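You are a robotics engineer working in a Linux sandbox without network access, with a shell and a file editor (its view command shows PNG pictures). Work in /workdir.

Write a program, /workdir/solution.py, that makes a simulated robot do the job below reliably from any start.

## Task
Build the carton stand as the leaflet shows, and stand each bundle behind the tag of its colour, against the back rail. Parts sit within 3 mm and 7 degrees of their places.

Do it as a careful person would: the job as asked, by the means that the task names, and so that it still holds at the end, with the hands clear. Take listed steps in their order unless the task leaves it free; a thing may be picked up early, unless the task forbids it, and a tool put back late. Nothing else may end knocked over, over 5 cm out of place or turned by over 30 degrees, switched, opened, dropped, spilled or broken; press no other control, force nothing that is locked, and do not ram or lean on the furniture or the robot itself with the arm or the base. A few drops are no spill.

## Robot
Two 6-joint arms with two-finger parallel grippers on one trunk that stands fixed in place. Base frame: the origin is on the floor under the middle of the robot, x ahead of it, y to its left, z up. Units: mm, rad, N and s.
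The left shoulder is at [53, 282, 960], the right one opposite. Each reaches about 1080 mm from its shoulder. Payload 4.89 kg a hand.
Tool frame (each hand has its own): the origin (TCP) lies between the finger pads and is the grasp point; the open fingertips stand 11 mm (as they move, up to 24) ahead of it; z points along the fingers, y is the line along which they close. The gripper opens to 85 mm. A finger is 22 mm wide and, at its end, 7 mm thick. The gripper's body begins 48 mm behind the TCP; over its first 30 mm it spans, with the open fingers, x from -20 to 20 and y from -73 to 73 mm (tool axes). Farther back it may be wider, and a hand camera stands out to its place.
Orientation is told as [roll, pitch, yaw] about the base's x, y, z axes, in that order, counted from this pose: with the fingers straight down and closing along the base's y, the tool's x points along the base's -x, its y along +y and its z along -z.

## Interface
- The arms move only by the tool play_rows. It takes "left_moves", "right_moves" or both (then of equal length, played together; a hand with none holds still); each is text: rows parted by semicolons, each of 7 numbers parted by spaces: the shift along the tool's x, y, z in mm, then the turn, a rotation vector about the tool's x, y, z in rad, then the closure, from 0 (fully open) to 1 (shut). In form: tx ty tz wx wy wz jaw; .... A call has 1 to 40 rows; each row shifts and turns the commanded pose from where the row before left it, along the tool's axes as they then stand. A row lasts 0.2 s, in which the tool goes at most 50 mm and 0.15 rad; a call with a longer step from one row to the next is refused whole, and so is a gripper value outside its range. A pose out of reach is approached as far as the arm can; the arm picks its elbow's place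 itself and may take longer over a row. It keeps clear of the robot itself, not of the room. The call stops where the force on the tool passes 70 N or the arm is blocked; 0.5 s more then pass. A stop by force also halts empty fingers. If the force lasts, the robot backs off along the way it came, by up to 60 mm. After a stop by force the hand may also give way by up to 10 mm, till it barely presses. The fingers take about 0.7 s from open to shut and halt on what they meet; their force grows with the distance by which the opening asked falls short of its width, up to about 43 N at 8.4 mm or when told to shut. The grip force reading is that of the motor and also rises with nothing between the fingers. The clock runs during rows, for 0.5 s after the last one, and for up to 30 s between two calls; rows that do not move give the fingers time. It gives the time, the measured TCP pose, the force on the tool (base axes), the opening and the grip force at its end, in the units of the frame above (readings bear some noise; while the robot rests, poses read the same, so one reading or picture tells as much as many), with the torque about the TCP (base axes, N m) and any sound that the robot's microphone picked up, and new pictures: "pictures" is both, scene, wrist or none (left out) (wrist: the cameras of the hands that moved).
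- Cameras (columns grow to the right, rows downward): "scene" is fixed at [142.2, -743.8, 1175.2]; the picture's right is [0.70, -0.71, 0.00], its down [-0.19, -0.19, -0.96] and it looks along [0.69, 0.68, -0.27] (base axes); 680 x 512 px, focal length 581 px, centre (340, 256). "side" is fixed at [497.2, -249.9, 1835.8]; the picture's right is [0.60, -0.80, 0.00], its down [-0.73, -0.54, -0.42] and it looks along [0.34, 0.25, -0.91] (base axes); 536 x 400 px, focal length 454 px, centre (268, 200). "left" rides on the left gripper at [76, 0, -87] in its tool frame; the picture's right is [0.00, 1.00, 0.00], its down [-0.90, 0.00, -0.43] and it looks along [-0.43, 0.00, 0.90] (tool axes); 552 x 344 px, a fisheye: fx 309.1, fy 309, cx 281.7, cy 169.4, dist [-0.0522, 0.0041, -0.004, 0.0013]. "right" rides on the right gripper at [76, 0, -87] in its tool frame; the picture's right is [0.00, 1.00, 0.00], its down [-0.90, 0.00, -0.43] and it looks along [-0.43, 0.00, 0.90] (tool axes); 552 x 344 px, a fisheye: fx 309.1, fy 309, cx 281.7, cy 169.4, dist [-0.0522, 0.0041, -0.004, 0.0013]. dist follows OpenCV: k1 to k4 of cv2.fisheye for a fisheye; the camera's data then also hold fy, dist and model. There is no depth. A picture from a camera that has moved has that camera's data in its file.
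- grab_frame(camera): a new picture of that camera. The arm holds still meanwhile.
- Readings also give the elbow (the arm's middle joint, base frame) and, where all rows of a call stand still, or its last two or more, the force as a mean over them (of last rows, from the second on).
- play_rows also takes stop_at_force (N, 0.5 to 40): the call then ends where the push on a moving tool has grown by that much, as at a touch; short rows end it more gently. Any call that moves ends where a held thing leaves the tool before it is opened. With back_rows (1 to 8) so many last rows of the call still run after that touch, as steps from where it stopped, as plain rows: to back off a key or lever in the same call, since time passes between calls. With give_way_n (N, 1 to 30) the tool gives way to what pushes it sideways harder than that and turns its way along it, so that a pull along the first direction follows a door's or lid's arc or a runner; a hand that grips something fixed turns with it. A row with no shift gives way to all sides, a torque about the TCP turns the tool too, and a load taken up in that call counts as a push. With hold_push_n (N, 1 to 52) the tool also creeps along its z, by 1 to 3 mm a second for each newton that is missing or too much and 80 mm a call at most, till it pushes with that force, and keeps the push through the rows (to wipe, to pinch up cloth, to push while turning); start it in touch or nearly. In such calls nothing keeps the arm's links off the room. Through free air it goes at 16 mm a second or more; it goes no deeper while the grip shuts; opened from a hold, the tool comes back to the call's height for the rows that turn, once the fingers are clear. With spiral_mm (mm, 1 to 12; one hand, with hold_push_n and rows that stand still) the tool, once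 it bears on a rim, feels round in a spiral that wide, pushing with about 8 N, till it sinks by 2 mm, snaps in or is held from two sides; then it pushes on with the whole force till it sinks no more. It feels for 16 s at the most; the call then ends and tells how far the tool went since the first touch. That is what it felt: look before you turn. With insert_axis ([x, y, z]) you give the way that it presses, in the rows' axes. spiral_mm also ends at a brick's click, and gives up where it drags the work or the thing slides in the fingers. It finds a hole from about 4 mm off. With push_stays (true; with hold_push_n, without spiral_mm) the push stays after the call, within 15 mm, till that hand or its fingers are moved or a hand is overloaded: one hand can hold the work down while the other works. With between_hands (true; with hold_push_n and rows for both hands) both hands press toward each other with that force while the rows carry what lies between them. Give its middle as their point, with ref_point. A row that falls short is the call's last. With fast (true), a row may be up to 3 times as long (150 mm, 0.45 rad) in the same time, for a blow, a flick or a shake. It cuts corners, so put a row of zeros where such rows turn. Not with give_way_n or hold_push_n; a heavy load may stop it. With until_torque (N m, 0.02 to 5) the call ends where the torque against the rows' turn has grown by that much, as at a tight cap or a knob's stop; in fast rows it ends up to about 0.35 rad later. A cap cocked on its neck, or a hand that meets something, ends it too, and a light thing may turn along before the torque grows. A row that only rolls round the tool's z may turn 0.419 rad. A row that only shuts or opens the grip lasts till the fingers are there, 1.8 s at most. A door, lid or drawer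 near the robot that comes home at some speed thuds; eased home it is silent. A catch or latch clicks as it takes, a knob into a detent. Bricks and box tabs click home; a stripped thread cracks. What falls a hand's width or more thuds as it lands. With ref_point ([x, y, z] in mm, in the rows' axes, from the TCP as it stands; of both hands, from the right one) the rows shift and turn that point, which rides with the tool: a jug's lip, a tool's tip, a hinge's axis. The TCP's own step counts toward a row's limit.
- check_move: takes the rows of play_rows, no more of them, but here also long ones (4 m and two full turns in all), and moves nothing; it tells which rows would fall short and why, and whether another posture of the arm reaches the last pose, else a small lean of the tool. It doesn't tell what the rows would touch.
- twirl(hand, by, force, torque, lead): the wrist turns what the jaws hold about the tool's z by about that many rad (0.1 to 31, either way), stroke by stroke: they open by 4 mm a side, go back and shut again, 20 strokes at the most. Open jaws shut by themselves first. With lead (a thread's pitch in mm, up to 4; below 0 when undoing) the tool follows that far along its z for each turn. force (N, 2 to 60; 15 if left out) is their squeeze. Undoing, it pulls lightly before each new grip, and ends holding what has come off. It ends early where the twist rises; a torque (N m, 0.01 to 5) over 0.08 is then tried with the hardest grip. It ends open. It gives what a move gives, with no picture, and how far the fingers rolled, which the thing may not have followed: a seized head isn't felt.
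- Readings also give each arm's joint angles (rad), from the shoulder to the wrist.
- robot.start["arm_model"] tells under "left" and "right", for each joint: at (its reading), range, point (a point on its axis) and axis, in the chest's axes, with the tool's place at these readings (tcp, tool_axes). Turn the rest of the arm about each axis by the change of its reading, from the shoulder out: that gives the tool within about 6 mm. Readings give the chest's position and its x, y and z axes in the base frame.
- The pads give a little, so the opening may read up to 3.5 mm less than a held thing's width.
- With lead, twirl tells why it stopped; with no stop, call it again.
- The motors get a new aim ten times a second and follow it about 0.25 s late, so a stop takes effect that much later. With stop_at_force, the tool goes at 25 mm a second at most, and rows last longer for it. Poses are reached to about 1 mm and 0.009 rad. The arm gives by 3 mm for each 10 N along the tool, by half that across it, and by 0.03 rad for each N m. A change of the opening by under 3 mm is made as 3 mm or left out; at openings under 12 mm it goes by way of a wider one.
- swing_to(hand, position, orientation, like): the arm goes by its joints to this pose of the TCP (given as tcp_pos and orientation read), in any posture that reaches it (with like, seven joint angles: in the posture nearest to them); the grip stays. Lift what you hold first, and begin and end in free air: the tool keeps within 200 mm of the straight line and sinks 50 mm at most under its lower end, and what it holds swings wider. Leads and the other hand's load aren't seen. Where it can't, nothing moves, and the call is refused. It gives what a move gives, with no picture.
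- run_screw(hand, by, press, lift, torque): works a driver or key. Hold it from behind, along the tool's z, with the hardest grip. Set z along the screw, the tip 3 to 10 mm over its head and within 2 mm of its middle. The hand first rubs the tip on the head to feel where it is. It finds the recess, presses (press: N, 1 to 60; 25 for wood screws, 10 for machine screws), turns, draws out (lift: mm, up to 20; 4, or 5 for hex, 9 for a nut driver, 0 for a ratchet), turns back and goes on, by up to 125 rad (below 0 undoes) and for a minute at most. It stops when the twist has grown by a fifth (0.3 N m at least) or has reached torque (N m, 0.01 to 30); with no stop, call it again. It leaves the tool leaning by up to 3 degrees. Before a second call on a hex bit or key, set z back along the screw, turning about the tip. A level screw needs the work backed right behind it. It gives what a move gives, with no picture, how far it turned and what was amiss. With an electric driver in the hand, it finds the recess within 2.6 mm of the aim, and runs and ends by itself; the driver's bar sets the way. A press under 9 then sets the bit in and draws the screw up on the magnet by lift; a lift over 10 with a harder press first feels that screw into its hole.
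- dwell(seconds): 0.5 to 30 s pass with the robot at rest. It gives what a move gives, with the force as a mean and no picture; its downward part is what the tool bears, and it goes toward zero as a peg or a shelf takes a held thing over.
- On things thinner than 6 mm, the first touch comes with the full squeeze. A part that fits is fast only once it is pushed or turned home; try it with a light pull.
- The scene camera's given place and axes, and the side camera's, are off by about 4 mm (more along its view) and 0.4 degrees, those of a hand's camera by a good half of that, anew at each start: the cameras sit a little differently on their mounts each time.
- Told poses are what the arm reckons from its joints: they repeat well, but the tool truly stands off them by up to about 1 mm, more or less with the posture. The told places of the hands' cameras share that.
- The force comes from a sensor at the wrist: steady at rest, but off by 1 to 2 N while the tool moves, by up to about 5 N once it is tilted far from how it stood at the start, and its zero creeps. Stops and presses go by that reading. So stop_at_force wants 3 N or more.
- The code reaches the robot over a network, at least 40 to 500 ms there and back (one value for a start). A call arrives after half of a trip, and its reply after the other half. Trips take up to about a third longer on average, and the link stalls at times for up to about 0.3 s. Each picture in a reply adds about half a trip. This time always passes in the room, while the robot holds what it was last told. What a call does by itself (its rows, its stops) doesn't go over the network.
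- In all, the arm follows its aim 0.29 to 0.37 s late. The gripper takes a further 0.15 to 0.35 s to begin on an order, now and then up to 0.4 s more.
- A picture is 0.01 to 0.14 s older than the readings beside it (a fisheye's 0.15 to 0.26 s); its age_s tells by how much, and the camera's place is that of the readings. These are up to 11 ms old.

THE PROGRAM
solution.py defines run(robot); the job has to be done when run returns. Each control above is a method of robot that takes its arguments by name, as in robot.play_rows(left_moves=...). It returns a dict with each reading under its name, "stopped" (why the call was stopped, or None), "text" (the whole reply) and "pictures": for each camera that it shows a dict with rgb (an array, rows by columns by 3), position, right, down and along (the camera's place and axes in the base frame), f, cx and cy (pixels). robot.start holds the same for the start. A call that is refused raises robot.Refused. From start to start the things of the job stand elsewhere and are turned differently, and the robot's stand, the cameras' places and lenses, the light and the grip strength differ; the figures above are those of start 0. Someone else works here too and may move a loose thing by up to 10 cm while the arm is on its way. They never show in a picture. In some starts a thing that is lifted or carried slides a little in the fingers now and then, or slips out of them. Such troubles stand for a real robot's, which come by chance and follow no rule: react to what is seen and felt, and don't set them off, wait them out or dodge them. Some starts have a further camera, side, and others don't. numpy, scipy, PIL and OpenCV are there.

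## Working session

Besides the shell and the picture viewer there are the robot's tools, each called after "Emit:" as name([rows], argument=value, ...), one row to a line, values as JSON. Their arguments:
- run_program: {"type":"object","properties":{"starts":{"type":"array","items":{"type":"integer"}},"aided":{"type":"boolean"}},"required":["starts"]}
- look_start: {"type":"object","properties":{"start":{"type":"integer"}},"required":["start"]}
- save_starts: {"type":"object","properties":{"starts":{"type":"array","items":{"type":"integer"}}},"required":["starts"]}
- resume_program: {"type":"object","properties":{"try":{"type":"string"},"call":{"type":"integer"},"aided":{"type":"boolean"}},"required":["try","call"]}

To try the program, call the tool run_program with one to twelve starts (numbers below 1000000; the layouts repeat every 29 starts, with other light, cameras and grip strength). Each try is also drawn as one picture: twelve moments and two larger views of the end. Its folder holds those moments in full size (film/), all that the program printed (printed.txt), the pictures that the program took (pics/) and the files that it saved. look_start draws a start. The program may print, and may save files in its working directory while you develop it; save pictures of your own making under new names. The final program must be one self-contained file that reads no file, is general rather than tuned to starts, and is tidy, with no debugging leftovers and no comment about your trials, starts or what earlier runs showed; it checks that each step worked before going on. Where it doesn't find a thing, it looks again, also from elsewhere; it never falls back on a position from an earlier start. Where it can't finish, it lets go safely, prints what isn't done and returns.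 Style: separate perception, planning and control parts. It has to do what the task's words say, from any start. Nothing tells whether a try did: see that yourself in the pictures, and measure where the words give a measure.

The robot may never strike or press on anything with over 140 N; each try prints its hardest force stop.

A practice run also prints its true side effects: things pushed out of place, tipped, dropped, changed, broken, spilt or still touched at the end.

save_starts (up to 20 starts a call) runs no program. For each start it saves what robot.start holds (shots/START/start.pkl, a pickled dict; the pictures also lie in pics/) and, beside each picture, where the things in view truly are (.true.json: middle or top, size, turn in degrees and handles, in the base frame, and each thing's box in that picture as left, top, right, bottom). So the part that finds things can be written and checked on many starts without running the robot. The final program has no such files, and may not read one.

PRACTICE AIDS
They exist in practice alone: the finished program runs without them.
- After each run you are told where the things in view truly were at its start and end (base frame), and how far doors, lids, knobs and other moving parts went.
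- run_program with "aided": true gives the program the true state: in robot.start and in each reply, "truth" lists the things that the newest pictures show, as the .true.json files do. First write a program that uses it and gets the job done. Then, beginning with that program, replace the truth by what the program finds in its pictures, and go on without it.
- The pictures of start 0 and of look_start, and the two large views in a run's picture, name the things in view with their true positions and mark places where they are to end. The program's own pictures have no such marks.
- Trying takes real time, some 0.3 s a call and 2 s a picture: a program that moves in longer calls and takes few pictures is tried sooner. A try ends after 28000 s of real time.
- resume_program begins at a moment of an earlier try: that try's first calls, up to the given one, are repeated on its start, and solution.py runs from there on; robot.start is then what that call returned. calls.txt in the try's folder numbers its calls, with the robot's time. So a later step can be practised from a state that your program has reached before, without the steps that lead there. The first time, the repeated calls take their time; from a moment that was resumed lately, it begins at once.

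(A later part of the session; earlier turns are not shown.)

```bash
cd /workdir; ls; wc -l src/*.py; ls runs | tail -15
```

```text
dev
old
pics
runs
shots
solution.py
src
start0
   159 src/a_geometry.py
   184 src/b_kit.py
   172 src/c_robot.py
   648 src/d_perception.py
   514 src/e_planning.py
   108 src/f_control.py
   324 src/g_job.py
  2109 total
020_start47
020_start48
020_start49
021_start50
021_start51
021_start52
021_start53
021_start54
021_start55
021_start56
021_start57
021_start58
021_start59
021_start60
021_start61
```

```bash
cd /workdir; cat src/a_geometry.py src/b_kit.py src/c_robot.py
```

```text
"""Builds the carton stand as its leaflet shows and stands the four bundles in it.

The parts of the program, in order:
  geometry    poses, boxes, the kit as the leaflet gives it, the arm and the hand
  perception  finds the parts in the hand cameras' pictures and fits their shapes to the edges
  planning    chooses grasps, viewpoints and paths that are in reach and keep clear
  control     plays the planned motions on the robot
  job         takes the leaflet's steps in order and checks each one
Units are mm, rad and N. A pose is a 4 x 4 matrix in the robot's base frame.
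"""
import itertools
from collections import namedtuple
from contextlib import suppress
from functools import cached_property, lru_cache

import cv2
import numpy as np
from scipy.ndimage import distance_transform_edt
from scipy.spatial.transform import Rotation

# ======================================================================================
# Geometry
# ======================================================================================

X, Y, Z = np.eye(3)
DEG = np.pi / 180
HANDS = ("left", "right")


def unit(v):
    return v / (np.linalg.norm(v, axis=-1, keepdims=True) + 1e-12)


def dot(a, b):
    return (a * b).sum(-1)


def turn(rotvec):
    return cv2.Rodrigues(np.asarray(rotvec, float))[0]


def rotvec_of(rotation):
    return Rotation.from_matrix(rotation).as_rotvec()


def pose(position=(0, 0, 0), rotation=np.eye(3)):
    matrix = np.eye(4)
    matrix[:3, :3], matrix[:3, 3] = rotation, position
    return matrix


def inverse(a):
    return pose(-a[:3, :3].T @ a[:3, 3], a[:3, :3].T)


def apply(a, points):
    return np.asarray(points, float) @ a[:3, :3].T + a[:3, 3]


def shifted(a, shift):
    return pose(a[:3, 3] + shift, a[:3, :3])


def nudged(a, twist):
    """The pose shifted by twist[:3] and turned about its own origin by twist[3:]."""
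    return pose(a[:3, 3] + twist[:3], turn(twist[3:]) @ a[:3, :3])


def twist_between(a, b):
    return np.r_[b[:3, 3] - a[:3, 3], rotvec_of(b[:3, :3] @ a[:3, :3].T)]


def gap_between(a, b):
    """The distance and the angle between two poses."""
    twist = twist_between(a, b)
    return np.linalg.norm(twist[:3]), np.linalg.norm(twist[3:])


def close(a, b, distance, angle):
    return bool(np.all(np.less(gap_between(a, b), (distance, angle))))


def between(a, b, share):
    return nudged(a, share * twist_between(a, b))


def frame(y_axis, z_axis):
    """The rotation with this z axis whose y axis lies nearest to the given one."""
    x_axis = unit(np.cross(y_axis, z_axis))
    return np.column_stack([x_axis, np.cross(unit(z_axis), x_axis), unit(z_axis)])


class Boxes:
    """A set of oriented boxes."""

    def __init__(self, centres=(), halves=(), axes=None):
        self.centres = np.array(centres, float).reshape(-1, 3)
        self.halves = np.array(halves, float).reshape(-1, 3)
        self.axes = np.tile(np.eye(3), (len(self.centres), 1, 1)) if axes is None else axes

    @staticmethod
    def spanning(*spans):
        """Boxes along the axes, each given as (x0, x1, y0, y1, z0, z1)."""
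        spans = np.array(spans, float).reshape(-1, 3, 2)
        return Boxes(spans.mean(2), abs(spans[..., 1] - spans[..., 0]) / 2)

    @staticmethod
    def bar(a, b, across, width, thickness):
        """One box from a to b, of this width along the direction across."""
        a, b = np.array(a, float), np.array(b, float)
        halves = [thickness / 2, width / 2, np.linalg.norm(b - a) / 2]
        return Boxes((a + b) / 2, halves, frame(across, b - a)[None])

    @staticmethod
    def joined(sets):
        sets = [Boxes(), *sets]
        return Boxes(*(np.concatenate([getattr(s, name) for s in sets]) for name in ("centres", "halves", "axes")))

    def at(self, where):
        return Boxes(apply(where, self.centres), self.halves, where[:3, :3] @ self.axes)

    def grown(self, by):
        return Boxes(self.centres, self.halves + by, self.axes)

    def only(self, keep):
        return Boxes(self.centres[keep], self.halves[keep], self.axes[keep])

    def corners(self):
        signs = np.array(list(itertools.product((-1, 1), repeat=3)))
        return self.centres[:, None] + (signs * self.halves[:, None]) @ self.axes.transpose(0, 2, 1)

    def extents(self):
        return np.einsum("bij,bj->bi", abs(self.axes), self.halves)

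    def hides(self, eye, points):
        """Which points have a box between them and the eye."""
        low, high = np.vstack([points, eye]).min(0), np.vstack([points, eye]).max(0)
        extents = self.extents()
        near = self.only(((self.centres + extents > low) & (self.centres - extents < high)).all(1))
        start = (eye - near.centres)[:, None] @ near.axes
        way = (points - eye) @ near.axes + 1e-9
        first, second = (-near.halves[:, None] - start) / way, (near.halves[:, None] - start) / way
        enter, leave = np.minimum(first, second).max(2), np.maximum(first, second).min(2)
        return ((enter < leave) & (enter < 1) & (leave > 0)).any(0)

    def distance_to(self, other, enough=25.0):
        """The least gap between these boxes and the other's along a separating axis; below 0 they overlap."""
        apart = abs(self.centres[:, None] - other.centres) - self.extents()[:, None] - other.extents()
        i, j = np.nonzero(apart.max(2, initial=-np.inf) < enough)
        if not len(i):
            return enough
        a, b = self.axes[i].transpose(0, 2, 1), other.axes[j].transpose(0, 2, 1)
        crossed = np.cross(a[:, :, None], b[:, None]).reshape(-1, 9, 3)
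        axes = unit(np.concatenate([a, b, crossed], 1) + 1e-6 * Z).transpose(0, 2, 1)
        gaps = (abs((other.centres[j] - self.centres[i])[:, None] @ axes)
                - self.halves[i, None] @ abs(a @ axes) - other.halves[j, None] @ abs(b @ axes))
        return min(enough, gaps.max(2).min())


# ---- The kit -------------------------------------------------------------------------
# Each part's origin is the middle of its foot, the base's the middle of its top. As built,
# x points from the tags to the back rail, y to the left and z up.

BASE_HALF, BASE_THICKNESS = 125.0, 22.0
HOLE_ROWS, HOLE_COLUMNS, HOLE_RADIUS, HOLE_DEPTH = (-20.0, 70.0), (104.0, 52.0, 0.0, -52.0, -104.0), 3.4, 20.0
SLOT_ROW, SLOT_HALF, SLOT_DEPTH = -106.0, (3.5, 17.5), 20.0
PIN_ROW, PIN_OFFSET, PIN_RADIUS, PIN_HEIGHT = 112.0, 80.0, 4.0, 18.0
HOOP_HALF_SPAN, HOOP_BAR, HOOP_BEND, WIRE_RADIUS = 45.0, 83.0, 14.0, 2.8
RAIL_SIZE, RAIL_HOLE_RADIUS = (18.0, 240.0, 28.0), 4.5
TAG_SIZE, TAG_ROUNDING, LETTER_HEIGHT = (6.0, 34.0, 50.0), 3.0, 35.0
BUNDLE_THICKNESS, BAND_AT, BAND_WIDTH = 34.0, 0.28, 22.0
BAYS = {"green": 78.0, "blue": 26.0, "orange": -26.0, "red": -78.0}
BUNDLE_SIZES = {"green": (125.0, 100.0), "blue": (145.0, 110.0), "orange": (165.0, 122.0), "red": (185.0, 136.0)}
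ENTRY_DEPTH = {"hoop": HOLE_DEPTH, "rail": PIN_HEIGHT, "tag": SLOT_DEPTH, "bundle": 0.0}
HOLDER_FLOOR = 4.0  # over the board: where hoops and tags stand in their holders
HOLDER_PIECES = {"hoop": (-65, 65, -25, 25, -HOLDER_FLOOR, 20), "tag": (-24, 24, -32, 32, -HOLDER_FLOOR, 14)}
AT_PLACE, TOLERANCE = (8.0, 10 * DEG), (2.1, 5.5 * DEG)  # how near a part is that sits at its place, and in it
TALLEST = 160.0  # nothing of the kit stands higher over the board

FLAT, WIRE, TIP = range(3)


class Shape:
    """What a part looks like: boxes for its body, and points on the edges that a camera can see."""

    def __init__(self, kind, tint, boxes):
        self.kind, self.tint, self.boxes = kind, tint, boxes
        self.faces, self.wires, self._samples = [], [], []

    def _edge(self, point, along, outward, normal=(0, 0, 0), beside=(0, 0, 0), form=FLAT, tint=None, depth=np.inf):
        """An edge point of a face with this normal, which reaches depth back from it and may go on into a face beside."""
        self._samples.append((point, along, outward, normal, beside, form, tint or self.tint, depth))

    def rectangle(self, centre, half_a, half_b, folds=(False, False), opening=False, tint=None, spacing=4.0):
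        """A face of the part's tint, or an opening in one; its normal is half_a x half_b.

        folds tells, for the sides at +-half_a and +-half_b, whether the tint goes on round the corner.
        """
        centre, normal = np.array(centre, float), unit(np.cross(half_a, half_b))
        corners = centre + np.array([half_a + half_b, half_a - half_b, -half_a - half_b, half_b - half_a])
        if not opening:
            self.faces.append((corners, normal))
        for out, along, fold in ((half_a, half_b, folds[0]), (half_b, half_a, folds[1])):
            count = max(2, round(2 * np.linalg.norm(along) / spacing))
            for side, step in itertools.product((1, -1), (np.arange(count) + 0.5) * 2 / count - 1):
                outward = side * unit(out)
                self._edge(centre + side * out + step * along, unit(along), -outward if opening else outward,
                           normal, outward * fold, tint=tint, depth=2 * np.linalg.norm(out))

    def hole(self, centre, radius, normal=Z, tint=None):
        angles = np.arange(10) * 2 * np.pi / 10
        spokes = np.outer(np.cos(angles), X) + np.outer(np.sin(angles), Y)
        for spoke in spokes:
            self._edge(centre + radius * spoke, np.cross(normal, spoke), -spoke, normal, tint=tint, depth=2 * radius)

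    def block(self, centre, half, open_along_x=False, spacing=4.0):
        """A box in the part's tint; without its two ends along x it is a band."""
        for axis, side in itertools.product(range(int(open_along_x), 3), (1, -1)):
            a, b = (axis + 1) % 3, (axis + 2) % 3
            folds = tuple(not (open_along_x and k == 0) for k in (a, b))
            self.rectangle(centre + side * half[axis] * np.eye(3)[axis], side * half[a] * np.eye(3)[a],
                           half[b] * np.eye(3)[b], folds, spacing=spacing)

    def wire(self, path, spacing=4.0):
        """A round wire along the path, with round ends."""
        for a, b in zip(path, path[1:]):
            self.wires.append(np.array([a, b]))
            count = max(1, round(np.linalg.norm(b - a) / spacing))
            for side, step in itertools.product((1, -1), (np.arange(count) + 0.5) / count):
                self._edge(a + step * (b - a), side * unit(b - a), (0, 0, 0), form=WIRE)
        for end, inner in ((path[0], path[1]), (path[-1], path[-2])):
            for _ in range(3):
                self._edge(end, (0, 0, 0), unit(end - inner), form=TIP)

    def round_off(self, is_corner):
        self._samples = [sample for sample in self._samples if not is_corner(sample[0])]

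    def finished(self):
        columns = [np.array(column) for column in zip(*self._samples)]
        self.points, self.along, self.outward, self.normals, self.beside, self.forms, self.tints, self.depths = columns
        corners = self.boxes.corners().reshape(-1, 3)
        self.middle = (corners.min(0) + corners.max(0)) / 2
        return self


def standing_box(size):
    return Boxes(Z * size[2] / 2, np.array(size) / 2)


def base_shape():
    pins = [(PIN_ROW - PIN_RADIUS, PIN_ROW + PIN_RADIUS, y - PIN_RADIUS, y + PIN_RADIUS, 0, PIN_HEIGHT)
            for y in (PIN_OFFSET, -PIN_OFFSET)]
    plate = (-BASE_HALF, BASE_HALF, -BASE_HALF, BASE_HALF, -BASE_THICKNESS, 0)
    shape = Shape("base", "yellow", Boxes.spanning(plate, *pins))
    shape.rectangle((0, 0, 0), BASE_HALF * X, BASE_HALF * Y, spacing=12.0)
    for x, y in itertools.product(HOLE_ROWS, HOLE_COLUMNS):
        shape.hole(np.array([x, y, 0]), HOLE_RADIUS, tint="bright")
    for y in BAYS.values():
        shape.rectangle((SLOT_ROW, y, 0), SLOT_HALF[0] * X, SLOT_HALF[1] * Y, opening=True, tint="bright", spacing=5.0)
    return shape.finished()


def hoop_shape():
    bar, r = HOOP_BAR, WIRE_RADIUS
    half = [np.array([HOOP_HALF_SPAN, 0, 3.0])]
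    for angle in np.linspace(0, np.pi / 2, 5):
        half.append(np.array([HOOP_HALF_SPAN - HOOP_BEND * (1 - np.cos(angle)), 0, bar - HOOP_BEND * (1 - np.sin(angle))]))
    path = half + [point * [-1, 1, 1] for point in half[::-1]]
    outline = [path[0] - r * Z, path[1], path[5], path[6], path[10], path[11] - r * Z]
    shape = Shape("hoop", "dark", Boxes.joined(Boxes.bar(a, b, Y, 2 * r, 2 * r) for a, b in zip(outline, outline[1:])))
    shape.wire(path)
    return shape.finished()


def rail_shape():
    shape = Shape("rail", "grey", standing_box(RAIL_SIZE))
    shape.block(Z * RAIL_SIZE[2] / 2, np.array(RAIL_SIZE) / 2, spacing=6.0)
    for y, (z, normal) in itertools.product((PIN_OFFSET, -PIN_OFFSET), ((RAIL_SIZE[2], Z), (0, -Z))):
        shape.hole(np.array([0, y, z]), RAIL_HOLE_RADIUS, normal, tint="bright")
    return shape.finished()


def tag_shape(colour):
    shape, half = Shape("tag", colour, standing_box(TAG_SIZE)), np.array(TAG_SIZE) / 2
    shape.block(Z * half[2], half, spacing=2.0)
    shape.round_off(lambda point: (abs(point - Z * half[2]) > half - TAG_ROUNDING)[1:].all())
    return shape.finished()


def bundle_shape(colour):
    length, height = BUNDLE_SIZES[colour]
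    shape = Shape("bundle", colour, standing_box((length, BUNDLE_THICKNESS, height)))
    for side in (1, -1):
        shape.block(np.array([side * BAND_AT * length, 0, height / 2]),
                    np.array([BAND_WIDTH, BUNDLE_THICKNESS, height]) / 2, open_along_x=True)
    return shape.finished()


class Part:
    """One thing of the kit and where it was last seen."""

    def __init__(self, name, shape, places=()):
        self.name, self.shape, self.kind = name, shape, shape.kind
        self.places = places  # where the leaflet lets it go, in the base's frame
        self.pose = None
        self.seat = None  # its pose in the base's frame, while it sits in one of its places
        self.goal = None  # the place that it is being taken to
        self.picked_at = None  # its pose when it was last taken up
        self.lost_at = None  # the spot at which it went missing
        self.holder = Boxes()  # the piece of the holder that it stands or stood in

    def boxes(self):
        return self.shape.boxes.at(self.pose)

    def middle(self):
        return apply(self.pose, self.shape.middle)

    def lose(self):
        self.lost_at, self.pose, self.seat = self.middle(), None, None

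    def in_place(self):
        """Whether it stands in one of its places; what has sunk right down at its holes, pins or slot can only be in them."""
        twists = [twist_between(place, self.seat) for place in self.places if self.seat is not None and close(place, self.seat, *AT_PLACE)]
        return any((twist[2] if ENTRY_DEPTH[self.kind] else np.linalg.norm(twist[:3])) < TOLERANCE[0]
                   and np.linalg.norm(twist[3:]) < TOLERANCE[1] for twist in twists)


def either_way(position):
    return [pose(position), pose(position, turn(np.pi * Z))]


def kit_parts():
    """The base, and the parts of each further step of the leaflet."""
    hole_pairs = [place for y in HOLE_COLUMNS for place in either_way((np.mean(HOLE_ROWS), y, -HOLE_DEPTH))]
    hoops = [Part(f"hoop {n + 1}", hoop_shape(), hole_pairs) for n in range(len(HOLE_COLUMNS))]
    rail = Part("back rail", rail_shape(), either_way((PIN_ROW, 0, 0)))
    tags = [Part(f"{colour} tag", tag_shape(colour), either_way((SLOT_ROW, y, -SLOT_DEPTH))) for colour, y in BAYS.items()]
    bundles = [Part(f"{colour} bundle", bundle_shape(colour),
                    either_way((PIN_ROW - (RAIL_SIZE[0] + BUNDLE_SIZES[colour][0]) / 2, y, 0)))
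               for colour, y in BAYS.items()]
    return Part("base", base_shape()), hoops, rail, tags, bundles


# ---- The arm and the hand ------------------------------------------------------------

SHOULDERS = {"left": np.array([60.0, 420.0, 960.0]), "right": np.array([60.0, -420.0, 960.0])}
UPPER_ARM, FOREARM, WRIST_LINK, WRIST_TO_TCP = 425.0, 392.0, 100.0, 242.0
WRIST_INSET, FOREARM_INSET = 134.0, 7.0
FINGERS_DOWN = np.diag([-1.0, 1.0, -1.0])
FULL_GAP = 85.0
CAMERA_ON_TOOL = pose((76, 0, -87), np.column_stack([Y, unit(np.array([-0.902, 0, -0.431])),
                                                     unit(np.array([-0.431, 0, 0.902]))]))

Posture = namedtuple("Posture", "stretch bend roll joints")


def posture(hand, tool):
    """How the arm stands, elbow up, for a pose of its tool.

    stretch is the distance that the upper arm and the forearm span, bend the sine of the middle
    wrist joint, roll the last joint's angle, joints the points from the elbow to the gripper.
    """
    inward = -1.0 if hand == "left" else 1.0
    pointing = tool[:3, 2]
    centre = tool[:3, 3] - WRIST_TO_TCP * pointing - SHOULDERS[hand]
    heading = np.arctan2(centre[1], centre[0]) - inward * np.arcsin(min(1.0, WRIST_INSET / np.hypot(*centre[:2])))
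    ahead = np.array([np.cos(heading), np.sin(heading), 0])
    aside = np.array([-ahead[1], ahead[0], 0])
    link = np.array([-pointing[2] * aside[1], pointing[2] * aside[0], pointing[0] * aside[1] - pointing[1] * aside[0]])
    bend = np.linalg.norm(link)
    link = link / (bend + 1e-9)
    wrist = centre - WRIST_LINK * link
    stretch = np.hypot(wrist @ ahead, wrist[2])
    cosine = (stretch ** 2 + UPPER_ARM ** 2 - FOREARM ** 2) / (2 * stretch * UPPER_ARM)
    rise = np.arctan2(wrist[2], wrist @ ahead) + np.arccos(np.clip(cosine, -1, 1))
    elbow = UPPER_ARM * (np.cos(rise) * ahead + np.sin(rise) * Z) + inward * FOREARM_INSET * aside
    joints = [elbow, wrist - inward * (WRIST_INSET - FOREARM_INSET) * aside, wrist, centre, centre + 130 * pointing]
    roll = np.arctan2(link @ tool[:3, 1], -link @ tool[:3, 0])
    return Posture(stretch, bend, roll, np.array(joints) + SHOULDERS[hand])


def arm_boxes(hand, tool):
    joints = posture(hand, tool).joints
    bars = [Boxes.bar(a - 40 * unit(b - a), b + 40 * unit(b - a), unit(np.cross(b - a, Z + 0.01 * X)), 84, 84)
            for a, b in zip(joints[:3], joints[1:4])]
    return Boxes.joined(bars + [Boxes.spanning((-38, 38, -38, 38, -300, -160)).at(tool)])


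def fingertip(gap):
    """How far the fingertips stand ahead of the TCP at this opening."""
    return 24.3 - 57.5 * (1 - np.sqrt(1 - ((gap / 2 - 5.5) / 57.5) ** 2))


@lru_cache(maxsize=None)
def gripper_boxes(gap):
    """The gripper in its tool frame, for an opening in whole mm; the last two boxes are the camera's."""
    tip, inner = fingertip(gap), gap / 2
    elbow_y, elbow_z = np.interp(gap, (0, 43, 85), (57, 62, 63)), np.interp(gap, (0, 43, 85), (-65, -77, -90))
    parts = []
    for s in (1, -1):
        parts += [Boxes.spanning((-11, 11, s * inner, s * (inner + 7.5), tip - 38, tip),
                                 (-10, 10, s * (inner + 7.5), s * (inner + 13.5), tip - 41, tip - 5.5),
                                 (-15, 15, s * (inner + 1), s * (inner + 31), tip - 54, tip - 42)),
                  Boxes.bar((0, s * (inner + 26), tip - 47), (0, s * elbow_y, elbow_z), X, 27, 12),
                  Boxes.bar((0, s * (inner + 8), tip - 52), (0, s * 13, -77), X, 39, 13),
                  Boxes.bar((0, s * (elbow_y + 6), elbow_z), (0, s * 30, -84), X, 27, 16)]
    parts += [Boxes.spanning((-19, 19, -26, 26, -103, -49), (-19, 19, -42, 42, -103, -70),
                             (-36, 36, -36, 36, -160, -103), (-55, -31, -19, 19, -121, -84)),
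              Boxes.bar((38, 0, -123), (70, 0, -109), Y, 16, 9),
              Boxes([0, 0, -12], [20, 13, 13]).at(CAMERA_ON_TOOL)]
    return Boxes.joined(parts)


def body_boxes(hand, tool, gap, with_camera=True):
    gripper = gripper_boxes(round(gap))
    gripper = gripper if with_camera else gripper.only(slice(0, -2))
    return Boxes.joined([gripper.at(tool), arm_boxes(hand, tool)])


# in_hand is the part's pose in the tool frame. site lies in the part, between the pads, its y along the closing
# line. A grip that skims is for a thin part that lies flat: the fingertips go down to what it lies on.
Grip = namedtuple("Grip", "in_hand width site skims cost")


class Arm:
    """Where an arm stands, what it holds and how its camera truly sits on it."""

    def __init__(self, hand):
        self.hand, self.tool, self.gap, self.force = hand, None, FULL_GAP, np.zeros(3)
        self.held, self.grip = None, None
        self.lens, self.camera_fix = None, np.eye(4)

    def boxes(self, with_camera=True):
        return body_boxes(self.hand, self.tool, self.gap, with_camera)

    def load(self):
        return self.held.shape.boxes.at(self.grip.in_hand) if self.held else Boxes()


# ---- The scene -----------------------------------------------------------------------

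SHUNNED = 5.0  # the cost of going again where something went wrong
NOWHERE = np.outer((1, -1), (np.inf, np.inf))  # the least and the greatest x and y of nothing
CLUTTER = 55.0  # the height of the small things that lie beside the kit


class Scene:
    """All that is known of the bench: the parts, the arms and the room that is left alone."""

    def __init__(self):
        self.arms = {hand: Arm(hand) for hand in HANDS}
        self.base, self.hoops, self.rail, self.tags, self.bundles = kit_parts()
        self.parts = [self.base, *self.hoops, self.rail, *self.tags, *self.bundles]
        self.level = None  # the height of the board on which the kit stands
        self.spread = NOWHERE  # the least and the greatest x and y of the kit as laid out
        self.taken_stock = False  # whether all parts have been found once
        self.fence = Boxes()
        self.shunned = []  # (hand, pose of its tool) wherever something went wrong

    def other(self, arm):
        return next(other for other in self.arms.values() if other is not arm)

    def holder_of(self, part):
        return next((arm for arm in self.arms.values() if arm.held is part), None)

    def located(self):
        return [part for part in self.parts if part.pose is not None]

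    def seated(self):
        return [part for part in self.parts if part.seat is not None]

    def missing(self):
        return [part for part in self.parts if part.pose is None]

    def solids(self, without=()):
        return Boxes.joined([part.boxes() for part in self.located() if part not in without]
                            + [part.holder for part in self.parts])

    def set_base(self, where):
        self.base.pose = where
        for part in self.seated():
            part.pose = where @ part.seat

    def shun(self, hand, tool):
        self.shunned.append((hand, tool))

    def aversion(self, hand, tool):
        """A cost for a pose of the tool, by how often something went wrong close to it."""
        return SHUNNED * sum(own == hand and close(tool, bad, 12, 8 * DEG) for own, bad in self.shunned)

    def on_bench(self, points):
        """Which points lie over the stretch of the bench that the kit takes up, beside it or before it."""
        (_, right), (back, left) = self.spread + np.outer((-1, 1), (20, 200)) if self.taken_stock else -NOWHERE
        return (points[..., 0] < back) & (points[..., 1] > right) & (points[..., 1] < left)

    def fence_in(self, unsure=False):
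        """Leaves the room over the kit free; if unsure where the parts are, only the room over the tallest.

        Behind the kit the fence leans back, as the leaflet does. It gives way to a part that has fallen off the board.
        """
        unmoved = [boxes for part in self.located() for boxes in (part.holder, part.boxes())[:1 + (part.picked_at is None)]]
        corners = Boxes.joined(unmoved).corners().reshape(-1, 3)[:, :2]
        self.spread = np.array([np.minimum(corners.min(0), self.spread[0]), np.maximum(corners.max(0), self.spread[1])])
        (front, right), (back, left), level = *self.spread, self.level
        corners = self.solids().corners().reshape(-1, 3)
        spans = [(front - 20, back + 10, right - 10, left + 5, 0, level),
                 (0, 2000, -2000, 2000, 0, level + TALLEST if unsure else min(level, corners[:, 2].min() + 0.5))]
        for side, edge in ((1, left), (-1, right)):
            x, y = np.vstack([corners[side * (corners[:, 1] - edge) > 20, :2] * (1, side), (0, side * edge)]).max(0)
            spans += [(0, 2000, side * (y + 90), side * 2000, 0, level + TALLEST),
                      (x + 50, 2000, edge + side * 90, side * 2000, 0, level + CLUTTER)]
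        leaflet = Boxes.spanning((0, 300, -2000, 2000, 0, 320)).at(pose((back + 25, 0, level), turn(25 * DEG * Y)))
        self.fence = Boxes.joined([Boxes.spanning(*spans), leaflet])
```

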